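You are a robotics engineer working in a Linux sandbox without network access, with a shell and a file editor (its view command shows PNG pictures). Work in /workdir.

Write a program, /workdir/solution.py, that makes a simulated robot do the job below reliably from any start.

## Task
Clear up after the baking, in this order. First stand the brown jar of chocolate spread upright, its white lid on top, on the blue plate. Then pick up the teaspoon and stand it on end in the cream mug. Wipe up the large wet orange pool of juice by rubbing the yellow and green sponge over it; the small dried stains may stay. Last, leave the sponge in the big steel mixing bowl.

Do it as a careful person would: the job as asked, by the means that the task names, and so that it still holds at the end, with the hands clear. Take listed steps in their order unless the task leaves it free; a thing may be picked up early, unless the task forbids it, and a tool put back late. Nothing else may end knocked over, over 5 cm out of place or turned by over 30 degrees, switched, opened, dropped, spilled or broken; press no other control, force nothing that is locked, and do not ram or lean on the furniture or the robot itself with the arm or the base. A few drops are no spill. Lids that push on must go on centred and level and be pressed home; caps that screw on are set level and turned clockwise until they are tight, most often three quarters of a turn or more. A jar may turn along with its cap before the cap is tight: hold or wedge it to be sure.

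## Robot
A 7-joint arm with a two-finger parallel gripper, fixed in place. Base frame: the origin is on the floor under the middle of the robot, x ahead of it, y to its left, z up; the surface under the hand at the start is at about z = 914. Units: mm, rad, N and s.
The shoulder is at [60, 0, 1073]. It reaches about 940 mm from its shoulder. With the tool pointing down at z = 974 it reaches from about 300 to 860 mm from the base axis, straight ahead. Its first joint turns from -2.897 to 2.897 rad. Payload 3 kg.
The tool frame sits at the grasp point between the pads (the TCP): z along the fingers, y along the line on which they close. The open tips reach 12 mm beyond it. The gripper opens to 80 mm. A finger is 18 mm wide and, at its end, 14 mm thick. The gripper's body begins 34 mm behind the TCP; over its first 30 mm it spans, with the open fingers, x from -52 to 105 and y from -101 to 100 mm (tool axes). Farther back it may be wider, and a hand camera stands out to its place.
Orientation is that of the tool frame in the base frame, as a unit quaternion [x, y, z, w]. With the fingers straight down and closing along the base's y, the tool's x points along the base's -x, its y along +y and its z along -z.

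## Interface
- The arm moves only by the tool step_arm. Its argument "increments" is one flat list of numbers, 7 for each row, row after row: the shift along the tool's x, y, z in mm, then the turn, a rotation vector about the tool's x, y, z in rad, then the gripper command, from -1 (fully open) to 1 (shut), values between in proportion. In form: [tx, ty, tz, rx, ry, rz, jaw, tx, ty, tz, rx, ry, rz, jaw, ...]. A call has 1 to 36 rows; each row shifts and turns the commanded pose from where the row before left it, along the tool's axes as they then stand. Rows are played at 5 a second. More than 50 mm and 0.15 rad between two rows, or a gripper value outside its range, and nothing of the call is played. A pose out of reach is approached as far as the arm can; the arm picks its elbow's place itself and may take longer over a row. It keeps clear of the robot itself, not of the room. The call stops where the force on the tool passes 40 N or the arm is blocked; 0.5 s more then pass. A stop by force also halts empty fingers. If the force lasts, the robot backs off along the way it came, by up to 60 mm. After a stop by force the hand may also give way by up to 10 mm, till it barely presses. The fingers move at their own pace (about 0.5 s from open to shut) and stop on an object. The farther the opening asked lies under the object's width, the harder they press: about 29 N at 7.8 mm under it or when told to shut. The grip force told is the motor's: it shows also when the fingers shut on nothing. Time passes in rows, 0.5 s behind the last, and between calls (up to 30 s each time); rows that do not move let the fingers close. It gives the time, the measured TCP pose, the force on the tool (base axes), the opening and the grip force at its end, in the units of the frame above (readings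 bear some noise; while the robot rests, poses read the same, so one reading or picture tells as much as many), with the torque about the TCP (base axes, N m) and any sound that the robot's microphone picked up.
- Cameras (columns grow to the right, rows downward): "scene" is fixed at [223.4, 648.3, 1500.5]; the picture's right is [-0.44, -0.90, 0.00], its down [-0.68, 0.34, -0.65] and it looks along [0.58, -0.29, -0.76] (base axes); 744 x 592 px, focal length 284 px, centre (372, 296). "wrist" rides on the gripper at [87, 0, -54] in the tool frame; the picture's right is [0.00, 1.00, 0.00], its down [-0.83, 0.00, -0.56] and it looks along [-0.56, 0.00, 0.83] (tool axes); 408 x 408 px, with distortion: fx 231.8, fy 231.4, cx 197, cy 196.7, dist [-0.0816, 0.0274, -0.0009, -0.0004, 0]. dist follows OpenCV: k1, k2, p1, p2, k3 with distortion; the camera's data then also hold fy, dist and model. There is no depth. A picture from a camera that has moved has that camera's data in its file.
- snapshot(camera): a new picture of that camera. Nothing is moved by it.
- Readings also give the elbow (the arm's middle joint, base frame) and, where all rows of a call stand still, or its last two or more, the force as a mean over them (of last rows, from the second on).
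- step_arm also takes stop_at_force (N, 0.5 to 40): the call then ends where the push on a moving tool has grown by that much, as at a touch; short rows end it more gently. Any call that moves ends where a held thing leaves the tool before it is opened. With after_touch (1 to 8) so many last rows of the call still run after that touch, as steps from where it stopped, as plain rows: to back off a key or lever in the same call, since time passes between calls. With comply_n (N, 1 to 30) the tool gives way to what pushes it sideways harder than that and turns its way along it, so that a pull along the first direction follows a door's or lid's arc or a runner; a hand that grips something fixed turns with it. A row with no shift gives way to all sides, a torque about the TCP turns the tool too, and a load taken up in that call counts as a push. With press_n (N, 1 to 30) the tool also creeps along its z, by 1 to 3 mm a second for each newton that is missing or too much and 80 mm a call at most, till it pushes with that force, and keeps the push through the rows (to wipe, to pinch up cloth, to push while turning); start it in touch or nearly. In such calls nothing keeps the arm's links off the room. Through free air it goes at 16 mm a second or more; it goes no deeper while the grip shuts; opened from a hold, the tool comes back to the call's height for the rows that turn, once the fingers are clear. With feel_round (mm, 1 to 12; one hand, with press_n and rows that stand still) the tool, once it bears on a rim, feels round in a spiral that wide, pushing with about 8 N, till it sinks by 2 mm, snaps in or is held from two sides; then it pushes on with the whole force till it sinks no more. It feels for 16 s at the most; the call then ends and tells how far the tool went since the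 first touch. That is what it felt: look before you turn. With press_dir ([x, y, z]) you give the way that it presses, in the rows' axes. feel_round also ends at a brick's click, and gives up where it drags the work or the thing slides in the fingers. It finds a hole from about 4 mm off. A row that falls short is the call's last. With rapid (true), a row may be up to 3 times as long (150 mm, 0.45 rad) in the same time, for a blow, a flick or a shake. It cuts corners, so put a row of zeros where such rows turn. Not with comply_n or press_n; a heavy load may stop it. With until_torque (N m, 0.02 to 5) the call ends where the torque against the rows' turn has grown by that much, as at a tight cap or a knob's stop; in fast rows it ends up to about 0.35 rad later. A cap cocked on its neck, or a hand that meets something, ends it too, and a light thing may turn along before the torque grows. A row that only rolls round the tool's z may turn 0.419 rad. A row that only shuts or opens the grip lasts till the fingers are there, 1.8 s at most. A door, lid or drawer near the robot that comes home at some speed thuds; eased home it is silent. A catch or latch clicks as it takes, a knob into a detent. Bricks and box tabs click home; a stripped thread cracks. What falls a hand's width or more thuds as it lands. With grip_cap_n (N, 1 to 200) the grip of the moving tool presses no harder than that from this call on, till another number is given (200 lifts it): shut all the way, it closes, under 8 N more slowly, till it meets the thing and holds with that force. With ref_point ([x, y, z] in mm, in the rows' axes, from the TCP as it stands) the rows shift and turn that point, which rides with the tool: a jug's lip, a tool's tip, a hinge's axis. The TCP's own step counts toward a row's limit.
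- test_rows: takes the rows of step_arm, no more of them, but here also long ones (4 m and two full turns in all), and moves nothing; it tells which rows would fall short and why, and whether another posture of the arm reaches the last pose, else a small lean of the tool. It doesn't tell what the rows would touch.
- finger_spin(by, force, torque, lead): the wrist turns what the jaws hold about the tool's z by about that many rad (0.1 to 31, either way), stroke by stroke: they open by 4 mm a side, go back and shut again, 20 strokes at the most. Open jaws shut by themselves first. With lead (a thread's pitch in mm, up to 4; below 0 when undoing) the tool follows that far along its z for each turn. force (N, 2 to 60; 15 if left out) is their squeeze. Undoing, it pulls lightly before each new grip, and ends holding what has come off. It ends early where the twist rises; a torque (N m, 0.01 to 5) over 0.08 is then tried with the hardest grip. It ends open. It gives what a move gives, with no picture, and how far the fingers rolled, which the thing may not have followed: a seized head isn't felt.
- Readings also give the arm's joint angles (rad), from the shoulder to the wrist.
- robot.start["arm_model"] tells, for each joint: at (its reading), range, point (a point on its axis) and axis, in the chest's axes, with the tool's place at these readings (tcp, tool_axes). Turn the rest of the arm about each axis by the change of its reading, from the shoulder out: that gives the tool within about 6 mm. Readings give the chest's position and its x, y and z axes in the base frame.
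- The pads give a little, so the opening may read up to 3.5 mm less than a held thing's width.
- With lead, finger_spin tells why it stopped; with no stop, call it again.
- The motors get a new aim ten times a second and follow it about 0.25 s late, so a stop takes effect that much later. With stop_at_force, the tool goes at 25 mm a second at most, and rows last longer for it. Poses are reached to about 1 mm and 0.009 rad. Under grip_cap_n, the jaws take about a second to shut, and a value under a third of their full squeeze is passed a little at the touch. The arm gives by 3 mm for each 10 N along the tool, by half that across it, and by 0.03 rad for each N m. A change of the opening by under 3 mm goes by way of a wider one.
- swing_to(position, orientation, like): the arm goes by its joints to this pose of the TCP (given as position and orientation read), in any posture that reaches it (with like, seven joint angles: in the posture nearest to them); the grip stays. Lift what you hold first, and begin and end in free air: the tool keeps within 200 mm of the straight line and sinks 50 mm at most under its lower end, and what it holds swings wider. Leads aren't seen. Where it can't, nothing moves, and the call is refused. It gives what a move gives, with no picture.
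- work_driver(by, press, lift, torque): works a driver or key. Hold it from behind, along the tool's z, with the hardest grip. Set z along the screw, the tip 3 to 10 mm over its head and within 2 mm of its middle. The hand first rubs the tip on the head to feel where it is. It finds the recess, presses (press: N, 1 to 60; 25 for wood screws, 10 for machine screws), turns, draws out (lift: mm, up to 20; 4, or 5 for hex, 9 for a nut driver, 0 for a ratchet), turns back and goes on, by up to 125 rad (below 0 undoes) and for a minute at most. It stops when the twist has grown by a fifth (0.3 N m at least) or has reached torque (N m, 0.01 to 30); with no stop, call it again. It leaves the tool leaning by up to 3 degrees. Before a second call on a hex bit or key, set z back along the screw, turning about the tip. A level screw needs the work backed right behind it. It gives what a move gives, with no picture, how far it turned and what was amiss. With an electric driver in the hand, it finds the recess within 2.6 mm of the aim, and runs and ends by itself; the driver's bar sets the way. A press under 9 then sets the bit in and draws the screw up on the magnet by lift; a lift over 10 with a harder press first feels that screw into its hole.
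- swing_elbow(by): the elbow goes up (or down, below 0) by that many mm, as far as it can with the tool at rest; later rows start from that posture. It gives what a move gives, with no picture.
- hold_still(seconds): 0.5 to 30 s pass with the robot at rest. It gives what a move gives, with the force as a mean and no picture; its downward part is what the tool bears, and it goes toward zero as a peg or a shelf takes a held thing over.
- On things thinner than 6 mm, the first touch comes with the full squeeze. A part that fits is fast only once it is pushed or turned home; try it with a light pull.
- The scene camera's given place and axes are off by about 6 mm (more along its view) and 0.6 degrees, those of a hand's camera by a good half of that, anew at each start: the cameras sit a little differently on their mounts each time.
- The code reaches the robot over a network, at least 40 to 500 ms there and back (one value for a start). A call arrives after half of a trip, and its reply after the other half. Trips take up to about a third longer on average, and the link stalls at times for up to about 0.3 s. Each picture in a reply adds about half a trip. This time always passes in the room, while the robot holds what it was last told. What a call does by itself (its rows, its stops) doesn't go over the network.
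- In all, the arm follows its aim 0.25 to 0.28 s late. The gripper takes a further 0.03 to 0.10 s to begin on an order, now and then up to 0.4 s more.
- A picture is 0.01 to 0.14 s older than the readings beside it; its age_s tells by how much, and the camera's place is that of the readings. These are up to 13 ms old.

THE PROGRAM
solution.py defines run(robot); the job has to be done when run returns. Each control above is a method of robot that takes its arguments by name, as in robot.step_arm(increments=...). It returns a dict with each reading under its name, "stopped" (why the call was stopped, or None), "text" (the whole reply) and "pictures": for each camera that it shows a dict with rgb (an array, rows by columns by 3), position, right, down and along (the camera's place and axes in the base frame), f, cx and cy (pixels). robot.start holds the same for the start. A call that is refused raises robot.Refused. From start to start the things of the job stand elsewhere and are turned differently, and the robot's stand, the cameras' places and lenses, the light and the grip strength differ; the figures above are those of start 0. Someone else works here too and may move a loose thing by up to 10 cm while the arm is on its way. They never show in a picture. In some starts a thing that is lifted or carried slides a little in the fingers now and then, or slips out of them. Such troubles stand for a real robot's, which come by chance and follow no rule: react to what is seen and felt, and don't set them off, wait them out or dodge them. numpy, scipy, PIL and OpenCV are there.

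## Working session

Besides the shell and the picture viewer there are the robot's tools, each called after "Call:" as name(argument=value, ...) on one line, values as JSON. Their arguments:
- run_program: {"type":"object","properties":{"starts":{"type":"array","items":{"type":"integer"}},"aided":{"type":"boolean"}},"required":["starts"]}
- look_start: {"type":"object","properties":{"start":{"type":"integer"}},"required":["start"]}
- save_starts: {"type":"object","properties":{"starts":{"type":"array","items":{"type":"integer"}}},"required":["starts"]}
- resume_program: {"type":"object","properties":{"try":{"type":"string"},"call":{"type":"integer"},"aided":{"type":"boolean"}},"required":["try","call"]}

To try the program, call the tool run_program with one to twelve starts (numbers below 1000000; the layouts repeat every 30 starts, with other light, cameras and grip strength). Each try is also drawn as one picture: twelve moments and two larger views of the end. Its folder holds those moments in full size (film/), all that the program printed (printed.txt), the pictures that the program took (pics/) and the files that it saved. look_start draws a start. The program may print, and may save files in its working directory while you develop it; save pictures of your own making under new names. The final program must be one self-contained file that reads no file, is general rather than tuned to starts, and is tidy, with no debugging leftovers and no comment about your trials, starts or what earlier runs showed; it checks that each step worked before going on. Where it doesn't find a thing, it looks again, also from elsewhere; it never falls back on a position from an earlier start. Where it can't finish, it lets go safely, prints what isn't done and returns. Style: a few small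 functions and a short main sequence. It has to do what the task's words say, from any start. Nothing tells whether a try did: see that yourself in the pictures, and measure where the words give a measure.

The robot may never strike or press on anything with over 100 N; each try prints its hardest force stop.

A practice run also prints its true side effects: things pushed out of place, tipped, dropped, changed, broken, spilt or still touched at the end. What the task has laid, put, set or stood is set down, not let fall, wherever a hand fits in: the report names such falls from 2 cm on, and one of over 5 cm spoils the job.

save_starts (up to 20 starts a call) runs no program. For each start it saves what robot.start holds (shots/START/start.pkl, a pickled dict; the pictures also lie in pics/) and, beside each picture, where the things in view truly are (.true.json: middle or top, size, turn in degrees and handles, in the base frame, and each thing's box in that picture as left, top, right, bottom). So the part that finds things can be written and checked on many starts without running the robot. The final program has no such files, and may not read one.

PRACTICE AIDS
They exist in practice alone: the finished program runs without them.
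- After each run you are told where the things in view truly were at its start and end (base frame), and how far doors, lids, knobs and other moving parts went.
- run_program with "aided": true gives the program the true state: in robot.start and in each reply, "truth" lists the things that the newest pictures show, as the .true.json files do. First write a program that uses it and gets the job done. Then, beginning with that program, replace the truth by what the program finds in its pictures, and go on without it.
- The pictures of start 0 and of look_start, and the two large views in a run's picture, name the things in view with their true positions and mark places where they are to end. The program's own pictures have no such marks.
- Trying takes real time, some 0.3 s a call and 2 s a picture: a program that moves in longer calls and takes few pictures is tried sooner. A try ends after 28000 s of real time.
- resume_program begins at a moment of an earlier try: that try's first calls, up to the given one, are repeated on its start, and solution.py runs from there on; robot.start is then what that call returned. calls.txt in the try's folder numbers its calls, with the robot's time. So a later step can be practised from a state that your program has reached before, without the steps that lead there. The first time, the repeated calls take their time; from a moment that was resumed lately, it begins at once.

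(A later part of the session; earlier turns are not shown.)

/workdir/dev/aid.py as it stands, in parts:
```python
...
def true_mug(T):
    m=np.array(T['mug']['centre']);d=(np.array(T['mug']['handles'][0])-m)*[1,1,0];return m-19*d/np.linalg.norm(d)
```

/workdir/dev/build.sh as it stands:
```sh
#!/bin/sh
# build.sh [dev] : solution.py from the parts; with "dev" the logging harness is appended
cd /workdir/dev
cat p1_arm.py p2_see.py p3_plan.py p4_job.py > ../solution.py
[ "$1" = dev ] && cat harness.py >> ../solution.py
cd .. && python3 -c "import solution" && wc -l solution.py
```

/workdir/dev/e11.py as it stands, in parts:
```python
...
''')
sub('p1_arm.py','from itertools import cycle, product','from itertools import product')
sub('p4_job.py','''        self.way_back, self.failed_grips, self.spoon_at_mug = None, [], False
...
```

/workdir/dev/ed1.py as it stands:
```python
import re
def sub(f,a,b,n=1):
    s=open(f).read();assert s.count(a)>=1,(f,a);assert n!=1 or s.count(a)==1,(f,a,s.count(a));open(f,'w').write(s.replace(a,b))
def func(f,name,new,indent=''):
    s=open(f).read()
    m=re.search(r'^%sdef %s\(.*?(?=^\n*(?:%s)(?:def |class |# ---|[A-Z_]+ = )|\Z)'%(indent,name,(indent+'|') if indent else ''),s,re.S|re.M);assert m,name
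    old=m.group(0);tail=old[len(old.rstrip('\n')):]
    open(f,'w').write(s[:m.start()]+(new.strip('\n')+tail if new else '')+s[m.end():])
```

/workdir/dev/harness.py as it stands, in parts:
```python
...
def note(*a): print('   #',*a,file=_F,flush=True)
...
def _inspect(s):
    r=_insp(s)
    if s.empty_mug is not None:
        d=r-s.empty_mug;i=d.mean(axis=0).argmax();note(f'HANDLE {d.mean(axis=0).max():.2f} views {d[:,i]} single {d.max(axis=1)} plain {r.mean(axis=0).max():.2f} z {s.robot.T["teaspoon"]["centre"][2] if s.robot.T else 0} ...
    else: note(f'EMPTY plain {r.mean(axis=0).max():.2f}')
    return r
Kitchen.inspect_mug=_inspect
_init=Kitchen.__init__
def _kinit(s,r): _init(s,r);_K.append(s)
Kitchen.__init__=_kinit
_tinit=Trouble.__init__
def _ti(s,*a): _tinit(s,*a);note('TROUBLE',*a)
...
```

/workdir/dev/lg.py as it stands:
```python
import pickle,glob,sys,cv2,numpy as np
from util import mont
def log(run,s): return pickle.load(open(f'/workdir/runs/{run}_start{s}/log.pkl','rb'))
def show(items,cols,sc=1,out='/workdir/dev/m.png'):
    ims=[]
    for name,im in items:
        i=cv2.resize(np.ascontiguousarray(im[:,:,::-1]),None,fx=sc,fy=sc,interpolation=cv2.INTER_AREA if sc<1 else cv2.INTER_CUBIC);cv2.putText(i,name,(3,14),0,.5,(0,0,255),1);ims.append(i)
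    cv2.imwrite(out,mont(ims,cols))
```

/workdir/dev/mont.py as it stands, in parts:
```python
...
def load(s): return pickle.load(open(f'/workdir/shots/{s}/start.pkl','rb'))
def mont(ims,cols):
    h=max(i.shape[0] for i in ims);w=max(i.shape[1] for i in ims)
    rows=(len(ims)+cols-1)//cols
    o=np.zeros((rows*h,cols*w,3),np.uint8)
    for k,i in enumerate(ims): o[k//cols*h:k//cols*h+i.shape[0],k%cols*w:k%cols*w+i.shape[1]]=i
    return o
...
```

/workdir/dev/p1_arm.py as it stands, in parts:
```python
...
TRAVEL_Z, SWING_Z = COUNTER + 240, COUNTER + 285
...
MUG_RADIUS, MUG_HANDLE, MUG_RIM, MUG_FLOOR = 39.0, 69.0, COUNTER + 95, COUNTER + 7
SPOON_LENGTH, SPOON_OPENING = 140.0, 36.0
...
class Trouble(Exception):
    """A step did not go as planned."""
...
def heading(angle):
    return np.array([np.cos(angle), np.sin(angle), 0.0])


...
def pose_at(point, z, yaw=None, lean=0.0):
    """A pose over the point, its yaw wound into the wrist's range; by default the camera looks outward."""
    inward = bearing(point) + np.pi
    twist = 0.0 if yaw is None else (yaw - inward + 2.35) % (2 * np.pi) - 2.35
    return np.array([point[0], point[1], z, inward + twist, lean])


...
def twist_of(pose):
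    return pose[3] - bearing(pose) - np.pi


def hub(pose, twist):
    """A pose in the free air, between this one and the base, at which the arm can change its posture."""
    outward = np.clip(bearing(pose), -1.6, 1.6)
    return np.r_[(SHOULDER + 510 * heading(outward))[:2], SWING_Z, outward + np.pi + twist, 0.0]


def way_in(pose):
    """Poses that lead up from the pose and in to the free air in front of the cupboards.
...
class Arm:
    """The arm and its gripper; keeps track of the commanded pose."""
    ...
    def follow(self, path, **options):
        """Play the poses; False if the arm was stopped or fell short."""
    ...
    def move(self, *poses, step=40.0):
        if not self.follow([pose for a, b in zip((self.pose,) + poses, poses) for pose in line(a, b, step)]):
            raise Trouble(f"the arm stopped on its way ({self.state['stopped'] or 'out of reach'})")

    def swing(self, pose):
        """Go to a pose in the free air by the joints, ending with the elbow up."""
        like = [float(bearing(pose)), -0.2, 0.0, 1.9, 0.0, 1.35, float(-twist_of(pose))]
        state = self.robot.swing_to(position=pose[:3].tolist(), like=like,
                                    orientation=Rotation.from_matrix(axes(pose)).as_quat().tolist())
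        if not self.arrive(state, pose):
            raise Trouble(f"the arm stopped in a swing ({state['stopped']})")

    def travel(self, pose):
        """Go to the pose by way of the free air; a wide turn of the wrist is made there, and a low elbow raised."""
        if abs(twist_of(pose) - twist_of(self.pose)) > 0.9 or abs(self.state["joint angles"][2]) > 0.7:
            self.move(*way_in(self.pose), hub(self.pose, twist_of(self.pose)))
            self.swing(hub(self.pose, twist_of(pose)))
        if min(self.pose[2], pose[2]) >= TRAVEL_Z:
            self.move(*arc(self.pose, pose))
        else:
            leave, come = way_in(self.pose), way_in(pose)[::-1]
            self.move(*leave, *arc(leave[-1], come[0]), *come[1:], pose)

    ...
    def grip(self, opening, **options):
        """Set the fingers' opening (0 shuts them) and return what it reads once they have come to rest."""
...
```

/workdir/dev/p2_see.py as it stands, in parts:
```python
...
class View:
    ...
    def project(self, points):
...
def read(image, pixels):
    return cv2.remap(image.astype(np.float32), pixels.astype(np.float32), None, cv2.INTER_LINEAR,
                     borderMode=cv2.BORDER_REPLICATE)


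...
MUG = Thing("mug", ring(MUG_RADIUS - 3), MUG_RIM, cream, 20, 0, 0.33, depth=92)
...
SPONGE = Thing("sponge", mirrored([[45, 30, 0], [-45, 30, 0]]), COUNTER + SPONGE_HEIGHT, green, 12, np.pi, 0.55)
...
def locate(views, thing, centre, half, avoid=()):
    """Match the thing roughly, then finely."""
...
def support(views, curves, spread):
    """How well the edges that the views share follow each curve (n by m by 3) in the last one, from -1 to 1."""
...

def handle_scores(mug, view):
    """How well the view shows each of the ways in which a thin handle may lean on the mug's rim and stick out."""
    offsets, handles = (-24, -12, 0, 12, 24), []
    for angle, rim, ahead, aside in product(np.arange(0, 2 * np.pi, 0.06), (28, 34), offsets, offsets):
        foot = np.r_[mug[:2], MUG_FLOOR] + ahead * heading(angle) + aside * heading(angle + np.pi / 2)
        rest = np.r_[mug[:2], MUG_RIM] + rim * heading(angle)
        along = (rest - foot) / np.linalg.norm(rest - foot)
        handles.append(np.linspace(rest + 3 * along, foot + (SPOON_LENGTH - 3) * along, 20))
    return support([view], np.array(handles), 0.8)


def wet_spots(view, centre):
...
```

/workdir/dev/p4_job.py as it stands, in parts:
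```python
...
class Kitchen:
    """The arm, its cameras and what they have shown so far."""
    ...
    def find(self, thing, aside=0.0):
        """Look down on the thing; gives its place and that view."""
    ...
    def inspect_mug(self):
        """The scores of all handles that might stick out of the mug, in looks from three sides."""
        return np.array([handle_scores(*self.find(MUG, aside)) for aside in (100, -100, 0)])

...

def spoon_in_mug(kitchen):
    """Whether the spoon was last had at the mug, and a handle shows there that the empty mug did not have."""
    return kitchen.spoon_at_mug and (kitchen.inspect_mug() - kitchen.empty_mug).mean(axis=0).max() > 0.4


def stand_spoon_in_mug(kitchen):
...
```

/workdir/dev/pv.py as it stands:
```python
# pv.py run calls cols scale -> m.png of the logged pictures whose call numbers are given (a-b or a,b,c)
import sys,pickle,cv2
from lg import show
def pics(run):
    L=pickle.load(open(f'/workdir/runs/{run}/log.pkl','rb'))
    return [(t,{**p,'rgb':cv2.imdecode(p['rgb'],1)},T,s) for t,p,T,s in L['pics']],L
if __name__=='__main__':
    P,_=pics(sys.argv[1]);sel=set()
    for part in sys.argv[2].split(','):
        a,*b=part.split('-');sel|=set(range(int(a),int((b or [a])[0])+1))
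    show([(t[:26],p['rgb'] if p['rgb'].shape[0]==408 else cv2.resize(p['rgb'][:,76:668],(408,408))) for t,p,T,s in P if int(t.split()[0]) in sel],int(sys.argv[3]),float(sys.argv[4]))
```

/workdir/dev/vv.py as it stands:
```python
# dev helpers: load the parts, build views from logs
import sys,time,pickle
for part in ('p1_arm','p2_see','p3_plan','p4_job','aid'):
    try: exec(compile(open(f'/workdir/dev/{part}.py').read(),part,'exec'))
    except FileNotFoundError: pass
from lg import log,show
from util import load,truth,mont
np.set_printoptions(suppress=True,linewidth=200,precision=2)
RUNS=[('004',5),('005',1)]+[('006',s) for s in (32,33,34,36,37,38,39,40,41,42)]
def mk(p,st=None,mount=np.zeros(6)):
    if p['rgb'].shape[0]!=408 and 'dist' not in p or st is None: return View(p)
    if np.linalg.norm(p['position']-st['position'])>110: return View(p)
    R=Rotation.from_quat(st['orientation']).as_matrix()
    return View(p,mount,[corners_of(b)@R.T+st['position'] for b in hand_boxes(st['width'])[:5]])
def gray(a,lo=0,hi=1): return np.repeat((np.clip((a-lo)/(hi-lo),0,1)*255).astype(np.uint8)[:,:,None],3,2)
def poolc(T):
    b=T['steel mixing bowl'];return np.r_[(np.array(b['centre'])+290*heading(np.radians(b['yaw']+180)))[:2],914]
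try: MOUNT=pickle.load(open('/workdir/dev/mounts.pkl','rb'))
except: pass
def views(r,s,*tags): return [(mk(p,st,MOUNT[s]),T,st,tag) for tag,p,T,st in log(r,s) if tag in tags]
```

```bash
cd /workdir && grep -E "^(10[0-9]|11[0-9]|121) " runs/028_start358/spy.txt | grep -v snapshot | cut -c1-260; python3 - <<'E'
import pickle
s=pickle.load(open('/workdir/shots/0/start.pkl','rb'))
for j in s['arm_model']['joints'] if 'joints' in s['arm_model'] else s['arm_model'].items(): print(j)
E
grep -c "out of reach" runs/0[12]*/spy.txt | grep -v ":0"
```

```text
100 step_ 187.3 [119, 492, 1038] F [-0.1, -0.1, -0.2] w 6.3 30.6 q [1.2, -0.2, 0.3, 2.5, -0.7, 0.6, -1.7] @ move retrace lift grip_spoon stand_spoon_in_mug
101 step_ 189.8 [123, 508, 1200] F [-0.2, -0.9, -0.7] w 6.3 30.6 q [1.3, -0.2, 0.1, 1.9, 0.0, 1.4, -2.3] @ move travel find lower_spoon stand_spoon_in_mug
102 swing 193.8 [122, 506, 1199] F [-0.1, -0.4, -1.2] w 6.3 30.5 q [1.4, -0.2, 0.1, 1.9, 0.0, 1.4, -0.0] @ swing travel find lower_spoon stand_spoon_in_mug
103 step_ 196.8 [306, 560, 1215] F [0.7, 0.7, -0.6] w 6.3 30.1 q [1.2, 0.0, -0.1, 1.7, 0.0, 1.2, 0.0] @ move travel find lower_spoon stand_spoon_in_mug
105 step_ 199.6 [414, 534, 1176] F [0.4, -0.3, 0.1] w 6.3 30.3 q [1.1, -0.1, -0.1, 2.3, 0.0, 0.0, -0.0] @ move lower_spoon stand_spoon_in_mug
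107 step_ 201.2 [434, 559, 1145] F [1.2, -0.8, -1.0] w 6.3 30.0 q [1.1, 0.1, -0.1, 2.2, 0.2, -0.0, -0.2] @ move lower_spoon stand_spoon_in_mug
109 step_ 202.9 [418, 534, 1171] F [1.2, -0.6, -0.4] w 6.3 30.0 q [1.1, -0.0, -0.1, 2.3, 0.3, -0.1, -0.2] @ move lower_spoon stand_spoon_in_mug
111 step_ 205.0 [432, 559, 1141] F [0.5, 0.0, -0.2] w 6.3 30.1 q [1.0, 0.1, 0.2, 2.1, 1.0, -0.2, -0.9] @ move lower_spoon stand_spoon_in_mug
113 step_ 209.3 [432, 558, 1091] F [-0.4, -0.7, -0.4] w 6.5 30.0 q [0.2, 0.3, 1.0, 2.1, 1.0, -0.4, -1.1] @ feel lower_spoon stand_spoon_in_mug
115 step_ 215.1 [432, 560, 1029] F [0.2, -0.6, 0.5] w 6.5 29.6 q [0.2, 0.5, 1.0, 2.2, 0.7, -0.6, -1.0] TOUCH @ feel lower_spoon stand_spoon_in_mug
116 step_ 216.7 [432, 560, 1029] F [-0.4, 0.1, -0.9] w 29.6 0.1 q [0.2, 0.5, 1.0, 2.2, 0.7, -0.5, -0.9] @ grip stand_spoon_in_mug
117 step_ 218.7 [400, 511, 1068] F [-0.4, 0.1, 0.9] w 29.6 0.1 q [-0.1, 0.3, 1.3, 2.4, 0.6, -0.5, -0.7] @ move stand_spoon_in_mug
118 step_ 219.9 [400, 511, 1125] F [-0.7, -0.7, 0.5] w 29.6 0.0 q [-0.6, 0.1, 1.8, 2.4, 0.8, -0.3, -0.8] @ move stand_spoon_in_mug
119 step_ 222.6 [381, 476, 1157] F [0.2, 0.1, -0.5] w 29.6 0.1 q [-0.0, 0.1, 1.1, 1.8, 2.9, -0.6, -2.9] out of reach, approached as far as the arm can: row 4 (row 4: joint 5, 6 at its end (1 is at the shoulder); sh @ move travel find inspect_mug _inspect spoon
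121 step_ 225.3 [380, 476, 1156] F [0.2, -0.1, -0.1] w 29.6 0.0 q [-0.0, 0.1, 1.1, 1.8, 2.9, -0.6, -2.9] out of reach, approached as far as the arm can: row 2 (row 2: joint 5, 6 at its end (1 is at the shoulder); sh @ move travel find inspect_mug _inspect spoo
('at', [0.25272, -0.61296, 0.09303, 2.11045, 0.05358, 1.64166, 0.33249])
('range', [[-2.86234, 2.86234], [-1.72788, 1.72788], [-2.86234, 2.86234], [0.10472, 3.03687], [-2.86234, 2.86234], [-0.57596, 3.12414], [-3.64774, 2.07694]])
('point', [[60.0, 0.0, 0.0], [60.0, 0.0, 0.0], [-116.0, -45.4, 258.5], [-52.9, -21.2, 305.7], [302.2, 106.1, 415.2], [302.2, 106.1, 415.2], [385.4, 134.8, 308.2]])
('axis', [[0.0, 0.0, 1.0], [-0.25, 0.9682, 0.0], [-0.557, -0.1438, 0.818], [-0.3224, 0.9451, -0.0534], [0.9428, 0.3257, 0.071], [-0.3265, 0.9452, 0.0], [0.0002, 0.0, -1.0]])
('slides', [False, False, False, False, False, False, False])
('tcp', [385.4, 134.8, 208.2])
('tool_axes', [[-1.0, -0.0002, -0.0002], [-0.0002, 1.0, 0.0], [0.0002, 0.0, -1.0]])
runs/010_start112/spy.txt:2
runs/010_start113/spy.txt:26
runs/010_start115/spy.txt:2
runs/014_start135/spy.txt:24
runs/014_start140/spy.txt:4
runs/028_start358/spy.txt:30
```

```bash
cd /workdir && cat > dev/t58.py <<'E'
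import glob,re,numpy as np
rows=[]
for f in sorted(glob.glob('/workdir/runs/0[12][0-9]_*/spy.txt')):
    if int(f.split('/')[3][:3])<15: continue
    L=open(f).read().split('\n');lean=None
    for i,l in enumerate(L):
        m=re.search(r'spoon_stands merit (\S+) \[(.*)\]',l)
        if m: P=np.array(m.group(2).split(),float)
        if 'TOUCH @ feel lower_spoon' in l:
            Q=[]
            for k in L[i:i+8]:
                m=re.search(r' q \[([^]]*)\]',k)
                if m: Q.append(eval(m.group(1)))
            Q=np.array(Q[:5])
            if len(Q)<5: continue
            rows.append((np.abs(Q[:,2]).max(),np.abs(Q[:,4]).max(),Q[0,5],Q[:,5].min(),np.hypot(P[0]-60,P[1]),P[4],(P[3]-np.arctan2(P[1],P[0]-60)-np.pi+np.pi)%(2*np.pi)-np.pi,f.split('/')[3][9:]))
rows.sort(reverse=True);print(len(rows))
for r in rows[:22]: print('j3 %.1f j5 %.1f j6 %.1f min %.1f range %.0f lean %.2f twist %.2f %s'%r)
R=np.array([r[:7] for r in rows]);print(np.percentile(R[:,2],[0,10,25,50,75,100]),np.percentile(R[:,4],[0,10,25,50,75,100]))
for lo,hi in((-1,-.45),(-.45,-.25),(-.25,-.05),(-.05,.15),(.15,2)):
    s=(R[:,2]>=lo)&(R[:,2]<hi);print(lo,hi,s.sum(),R[s,0].max(initial=0),R[s,1].max(initial=0))
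E
python3 dev/t58.py
```

```text
84
j3 2.0 j5 2.1 j6 0.4 min 0.4 range 654 lean -1.03 twist -0.31 338
j3 1.8 j5 2.9 j6 -0.6 min -0.6 range 672 lean -1.01 twist 0.00 358
j3 1.4 j5 2.1 j6 0.4 min 0.0 range 671 lean -1.04 twist -0.30 328
j3 1.3 j5 2.1 j6 0.4 min 0.1 range 670 lean -1.03 twist -0.30 321
j3 1.3 j5 0.9 j6 -0.3 min -0.4 range 810 lean -1.17 twist -0.30 341
j3 1.3 j5 0.8 j6 -0.3 min -0.4 range 811 lean -1.17 twist -0.30 341
j3 1.2 j5 2.1 j6 0.4 min 0.1 range 672 lean -1.03 twist -0.31 148
j3 1.2 j5 2.0 j6 0.4 min 0.1 range 671 lean -1.02 twist -0.31 351
j3 1.0 j5 2.2 j6 0.5 min 0.5 range 771 lean -1.18 twist -0.30 344
j3 1.0 j5 0.2 j6 -0.2 min -0.3 range 873 lean -1.20 twist -0.29 323
j3 0.9 j5 2.2 j6 0.5 min 0.5 range 774 lean -1.16 twist -0.30 283
j3 0.9 j5 2.2 j6 0.5 min 0.5 range 773 lean -1.15 twist -0.31 134
j3 0.9 j5 2.2 j6 0.1 min 0.1 range 782 lean -1.17 twist 0.30 347
j3 0.9 j5 2.0 j6 0.8 min 0.8 range 761 lean -1.18 twist -0.61 354
j3 0.9 j5 0.7 j6 -0.2 min -0.2 range 815 lean -1.01 twist 0.00 342
j3 0.8 j5 2.1 j6 0.4 min 0.4 range 769 lean -1.14 twist -0.30 330
j3 0.8 j5 1.9 j6 0.8 min 0.8 range 763 lean -1.17 twist -0.60 324
j3 0.7 j5 2.2 j6 0.4 min 0.4 range 797 lean -1.17 twist -0.31 225
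j3 0.7 j5 2.1 j6 0.4 min 0.4 range 791 lean -1.16 twist -0.31 327
j3 0.7 j5 1.7 j6 0.0 min 0.0 range 733 lean -1.01 twist -0.30 337
j3 0.7 j5 1.6 j6 0.5 min 0.5 range 784 lean -1.16 twist -0.61 152
j3 0.7 j5 0.6 j6 -0.2 min -0.3 range 815 lean -1.04 twist 0.01 222
[-0.6 -0.4 -0.3 -0.2  0.2  0.8] [634.5946678  711.9402177  734.7227677  787.71749673 813.46774608
 894.38623005]
-1 -0.45 2 1.8 2.9
-0.45 -0.25 28 1.3 0.9
-0.25 -0.05 23 1.0 0.7
-0.05 0.15 7 0.9 2.2
0.15 2 24 2.0 2.2
```

```bash
cd /workdir/dev && cat > e12.py <<'E'
from ed1 import *
sub('p1_arm.py','''        """Go to the pose by way of the free air; a wide turn of the wrist is made there, and a low elbow raised."""
        if abs(twist_of(pose) - twist_of(self.pose)) > 0.9 or abs(self.state["joint angles"][2]) > 0.7:
            self.move(*way_in(self.pose), hub(self.pose, twist_of(self.pose)))
            self.swing(hub(self.pose, twist_of(pose)))
''','''        """Go to the pose by way of the free air; wide turns of the wrist are made there, and odd postures undone."""
        upper_roll, fore_roll = np.abs(self.state["joint angles"])[[2, 4]]
        if abs(twist_of(pose) - twist_of(self.pose)) > 0.9 or upper_roll > 0.7 or fore_roll > 1.5:
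            self.follow(way_in(self.pose) + [hub(self.pose, twist_of(self.pose))])
            if self.state["stopped"] or self.pose[2] < TRAVEL_Z - 40:
                raise Trouble("the arm did not get out into the free air")
            self.swing(hub(self.pose, twist_of(pose)))
''')
E
python3 e12.py; cat p1_arm.py > ../solution.py; cat >> ../solution.py <<'E'

def run(robot):
    arm=Arm(robot);arm.jaw=0.25
    print(arm.state['joint angles'],arm.pose)
    arm.travel(pose_at([320,450],1214))
    print(arm.state['joint angles'],arm.pose,arm.state['text'])
E
sed -n 1,3p ../runs/028_start358/calls.txt; sed -n 117,121p ../runs/028_start358/calls.txt | cut -c1-150
```

```text
1 0.2 s snapshot
2 3.7 s step_arm
3 4.0 s snapshot
117 218.7 s step_arm
118 219.9 s step_arm
119 222.6 s step_arm
120 224.1 s step_arm
121 225.3 s step_arm
```

Call:
resume_program(try="028_start358", call=118, aided=true)

```text
start 358: the program ran to its end; ended at 230 s after 3 calls; force stops 0; side effects: top sponge was laid on the spill, not wiped over it; picture: runs/029_start358/film.png
truly, at the start (base frame, mm): choc spread jar middle [417.0, 177.0, 973.0], turned -45.0 degrees; side plate middle [616.0, -53.0, 924.0], turned -79.0 degrees; teaspoon middle [535.0, 476.0, 921.0], turned 44.0 degrees; mug middle [448.0, 568.0, 961.0], turned -8.0 degrees; sponge middle [314.0, 624.0, 930.0]; steel mixing bowl middle [417.0, 177.0, 976.0], turned -45.0 degrees; lid middle [417.0, 177.0, 1021.0], turned -45.0 degrees; side plate middle [615.0, 318.0, 924.0], turned -45.0 degrees
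truly, at the end (base frame, mm): choc spread jar middle [615.0, -50.0, 975.0], turned -77.0 degrees; side plate middle [616.0, -53.0, 924.0], turned -79.0 degrees; teaspoon middle [445.0, 589.0, 986.0], turned -121.0 degrees; mug middle [448.0, 568.0, 961.0], turned -8.0 degrees; sponge middle [314.0, 624.0, 930.0]; steel mixing bowl middle [417.0, 177.0, 976.0], turned -45.0 degrees; coffee pod middle [184.0, 615.0, 936.0], turned -45.0 degrees; coffee pod middle [237.0, 668.0, 936.0], turned -5.0 degrees; can lid middle [170.0, 721.0, 1024.0], turned -45.0 degrees; food can middle [170.0, 721.0, 968.0], turned -45.0 degrees; side plate middle [615.0, 318.0, 924.0], turned -45.0 degrees; pod jar lid middle [71.0, 764.0, 1028.0], turned 17.0 degrees; degreaser spray head middle [703.0, 675.0, 1054.0], turned -45.0 degrees; tumbler middle [544.0, 728.0, 960.0], turned -45.0 degrees
[-0.588, 0.129, 1.756, 2.354, 0.817, -0.298, -0.808] [ 3.99800000e+02  5.10800000e+02  1.12550000e+03  4.13136878e+00
 -1.00577578e+00]
[0.976, -0.134, 0.068, 1.861, 0.009, 1.414, -0.009] [ 320.          450.         1214.            4.18846963    0.        ] time: 229.3
position: [319.2, 450.7, 1213.2]
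orientation: [-0.501, 0.865, 0.0, 0.002]
ft_force: [-0.1, 0.1, -0.7]
wrist_torque: [-0.02, 0.0, 0.02]
width: 29.5
grasp_force: 0.1
joint angles: [0.976, -0.134, 0.068, 1.861, 0.009, 1.414, -0.009]
elbow: [75.5, 37.4, 1397.8]
joints allow a turn about the tool's z of: [2.094, -3.665]
chest position: [0.1, -0.1, 1073.1]
chest axes: [[1.0, 0.0, 0.0], [0.0, 1.0, 0.0], [0.0, 0.0, 1.0]]
```

```bash
cd /workdir/dev && sh build.sh dev && cat > t59.py <<'E'
from ev import *
from pv import pics
import glob,os
def data(runs):
    out=[]
    for run in runs:
        P,L=pics(run);sets=[]
        I=[(t,p,T,s) for t,p,T,s in P if 'look find inspect_mug' in t]
        groups=[];
        for t,p,T,s in I:
            v=mk(p,s,L['mount']);m,sc=locate([v],MUG,true_mug(T),30)
            groups.append(('survey' in t,v,m,T,int(t.split()[0])))
        emp=[g for g in groups if g[0]][-3:];full=[g for g in groups if not g[0]]
        for k in range(0,len(full)-2,3): out.append((run,emp,full[k:k+3]))
    return out
if __name__=='__main__':
    D=data([os.path.basename(d) for d in sorted(glob.glob('../runs/028_*'))]);R=[]
    ims=[]
    for run,emp,full in D:
        E=np.array([handle_scores(g[2],g[1]) for g in emp]);F=np.array([handle_scores(g[2],g[1]) for g in full])
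        x=full[-1][3]['teaspoon'];R.append((run,E,F))
        print(run,[np.round(g[2][:2]-true_mug(g[3])[:2]) for g in full])
        if run[-3:] in('363','360','348') and len(ims)<18 and (run[-3:]!='363' or not any('363' in i[0] for i in ims)):
            for g in emp+full:
                v=g[1];c=v.project(np.r_[g[2][:2],1015]).astype(int);ims.append((run[-3:],cv2.resize(np.pad(v.picture['rgb'],((50,50),(50,50),(0,0)))[c[1]:c[1]+100,c[0]:c[0]+100],None,fx=2.2,fy=2.2)))
    pickle.dump(R,open('h3.pkl','wb'));cv2.imwrite('m.png',mont([i[1] for i in ims],6)[:,:,::-1])
E
python3 t59.py
```

```text
1244 solution.py
028_start341 [array([ 2., -2.]), array([ 4., -2.]), array([ 4., -2.])]
028_start348 [array([6., 0.]), array([6., 2.]), array([6., 2.])]
028_start355 [array([ 2., -2.]), array([ 2., -2.]), array([ 2., -2.])]
028_start356 [array([3., 2.]), array([2., 2.]), array([3., 1.])]
028_start357 [array([2., 0.]), array([0., 2.]), array([0., 0.])]
028_start359 [array([ 3., -2.]), array([3., 0.]), array([ 2., -2.])]
028_start360 [array([ 4., -2.]), array([ 2., -2.]), array([ 3., -2.])]
028_start361 [array([2., 2.]), array([2., 2.]), array([2., 0.])]
028_start362 [array([3., 0.]), array([ 2., -2.]), array([ 2., -2.])]
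028_start363 [array([2., 2.]), array([2., 2.]), array([2., 2.])]
028_start363 [array([2., 2.]), array([0., 0.]), array([0., 0.])]
028_start363 [array([2., 2.]), array([2., 3.]), array([0., 2.])]
028_start363 [array([2., 2.]), array([0., 0.]), array([2., 2.])]
028_start364 [array([4., 0.]), array([4., 2.]), array([4., 0.])]
```

View /workdir/dev/m.png

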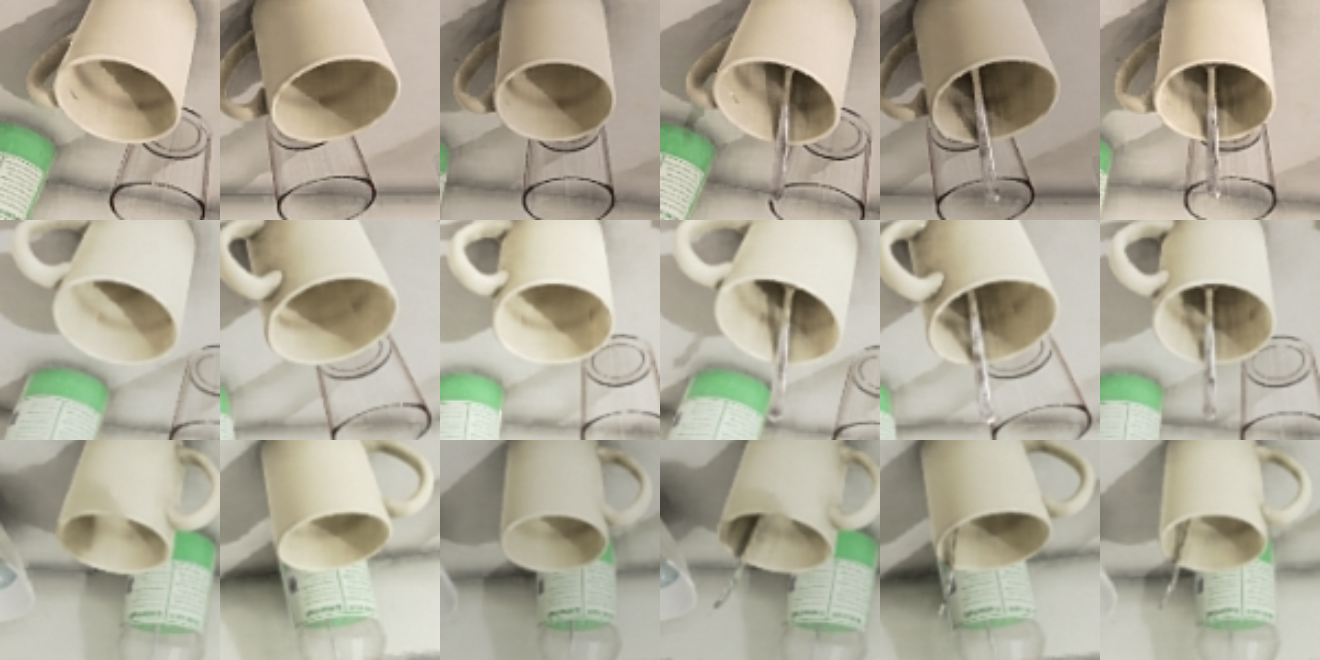

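```bash
cd /workdir/dev && cat > t60.py <<'E'
import pickle,numpy as np
from scipy import ndimage
np.set_printoptions(precision=2,suppress=True,linewidth=200)
R=pickle.load(open('h3.pkl','rb'))
def strict(d): return d.mean(axis=0).max()
def single(d): return d.max(axis=1).mean()
def smin(d): return d.max(axis=1).min()
def smed(d): return np.median(d.max(axis=1))
def ang(w):
    def f(d):
        a=d.reshape(3,105,-1).max(axis=2);return ndimage.maximum_filter1d(a,w,axis=1,mode='wrap').mean(axis=0).max()
    return f
for n,f in (('strict',strict),('single',single),('min',smin),('med',smed),('ang1',ang(1)),('ang3',ang(3)),('ang7',ang(7))):
    pos=[f(F-E.clip(0)) for r,E,F in R];rev=[f(E-F.clip(0)) for r,E,F in R];ex=[]
    for r,E,F in R:
        d=(F-E.clip(0)).reshape(3,105,-1).copy();k=d.mean(axis=0).max(axis=1).argmax();far=np.abs((np.arange(105)-k+52)%105-52)>20
        d[:,~far]=0;ex.append(f(d.reshape(3,-1)))
    print(n,'pos',np.sort(pos)[:6],'rev',np.sort(rev)[::-1][:5],'excl',np.sort(ex)[::-1][:5])
E
python3 t60.py
```

```text
strict pos [0.33 0.37 0.4  0.41 0.44 0.56] rev [0.6  0.46 0.39 0.36 0.3 ] excl [0.43 0.38 0.37 0.36 0.34]
single pos [0.75 0.79 0.81 0.85 0.85 0.85] rev [0.77 0.75 0.7  0.54 0.52] excl [0.91 0.91 0.91 0.9  0.9 ]
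min pos [0.64 0.7  0.79 0.8  0.81 0.81] rev [0.65 0.59 0.54 0.47 0.43] excl [0.88 0.88 0.88 0.87 0.85]
med pos [0.79 0.81 0.82 0.83 0.84 0.84] rev [0.81 0.69 0.67 0.59 0.55] excl [0.92 0.9  0.89 0.89 0.88]
ang1 pos [0.56 0.58 0.59 0.63 0.63 0.64] rev [0.72 0.51 0.45 0.41 0.39] excl [0.69 0.63 0.63 0.63 0.62]
ang3 pos [0.61 0.63 0.63 0.68 0.68 0.69] rev [0.73 0.58 0.48 0.45 0.42] excl [0.72 0.69 0.68 0.68 0.66]
ang7 pos [0.69 0.71 0.73 0.73 0.73 0.74] rev [0.75 0.7  0.5  0.48 0.48] excl [0.85 0.83 0.77 0.77 0.77]
```

```bash
cd /workdir/dev && cat > t61.py <<'E'
from t59 import *
R=pickle.load(open('h3.pkl','rb'))
def ang(d): return d.reshape(3,105,-1).max(axis=2).mean(axis=0)
for r,E,F in R: print(r[-3:],'%.2f rev %.2f'%(ang(F-E.clip(0)).max(),ang(E-F.clip(0)).max()),end=' | ')
o=sorted(R,key=lambda x:-ang(x[1]-x[2].clip(0)).max())[:3];ims=[]
for run,emp,full in data([x[0] for x in o]):
    for g in emp+full:
        v=g[1];c=v.project(np.r_[g[2][:2],1015]).astype(int);ims.append(cv2.resize(np.pad(v.picture['rgb'],((50,50),(50,50),(0,0)))[c[1]:c[1]+100,c[0]:c[0]+100],None,fx=2,fy=2))
cv2.imwrite('m.png',mont(ims[:18],6)[:,:,::-1])
E
python3 t61.py
```

```text
341 0.75 rev 0.23 | 348 0.69 rev 0.24 | 355 0.77 rev 0.34 | 356 0.69 rev 0.39 | 357 0.77 rev 0.14 | 359 0.64 rev 0.51 | 360 0.63 rev 0.22 | 361 0.72 rev 0.72 | 362 0.85 rev 0.30 | 363 0.56 rev 0.45 | 363 0.59 rev 0.30 | 363 0.63 rev 0.34 | 363 0.58 rev 0.41 | 364 0.72 rev 0.20 | 
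```

View /workdir/dev/m.png

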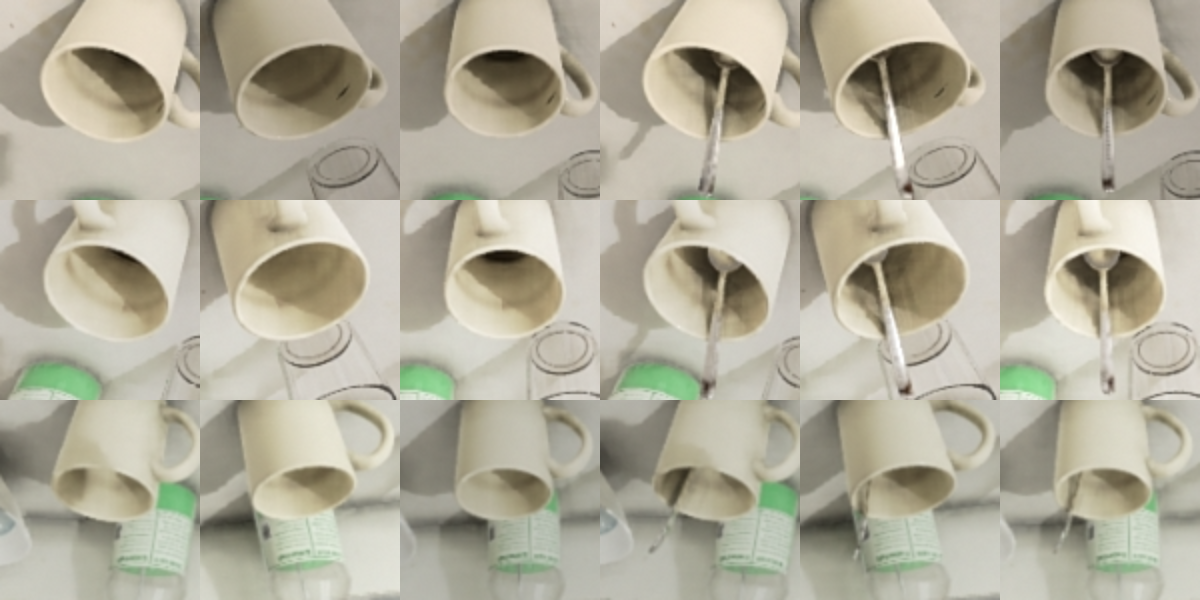

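```bash
cd /workdir/dev && cat > e13.py <<'E'
from ed1 import *
func('p2_see.py','handle_scores','''
def handle_scores(mug, view):
    """How well the view shows thin handles that lean on the mug's rim and stick out, in rows by where they lean."""
    angles, offsets, handles = np.arange(0, 2 * np.pi, 0.06), (-24, -12, 0, 12, 24), []
    for angle, rim, ahead, aside in product(angles, (28, 34), offsets, offsets):
        foot = np.r_[mug[:2], MUG_FLOOR] + ahead * heading(angle) + aside * heading(angle + np.pi / 2)
        rest = np.r_[mug[:2], MUG_RIM] + rim * heading(angle)
        along = (rest - foot) / np.linalg.norm(rest - foot)
        handles.append(np.linspace(rest + 3 * along, foot + (SPOON_LENGTH - 3) * along, 20))
    return support([view], np.array(handles), 0.8).reshape(len(angles), -1)
''')
func('p4_job.py','spoon_in_mug','''
def spoon_in_mug(kitchen):
    """Whether the spoon was last had at the mug, and a handle shows there that the empty mug did not have."""
    return kitchen.spoon_at_mug and (kitchen.inspect_mug() - kitchen.empty_mug).max(axis=2).mean(axis=0).max() > 0.45
''')
sub('harness.py',"""d=r-s.empty_mug;i=d.mean(axis=0).argmax();note(f'HANDLE {d.mean(axis=0).max():.2f} views {d[:,i]} single {d.max(axis=1)} plain {r.mean(axis=0).max():.2f} z""","""d=(r-s.empty_mug).max(axis=2);i=d.mean(axis=0).argmax();note(f'HANDLE {d.mean(axis=0).max():.2f} views {d[:,i]} single {d.max(axis=1)} z""")
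sub('harness.py',"    else: note(f'EMPTY plain {r.mean(axis=0).max():.2f}')\n","")
sub('harness.py',"Kitchen.inspect_mug=_inspect\n","""Kitchen.inspect_mug=_inspect
_surv=Kitchen.survey
def _survey(s): _surv(s);s.arm.grip(30);s.find(SPONGE);s.inspect_mug()
Kitchen.survey=_survey
""")
E
python3 e13.py; sh build.sh dev
```

```text
1246 solution.py
```

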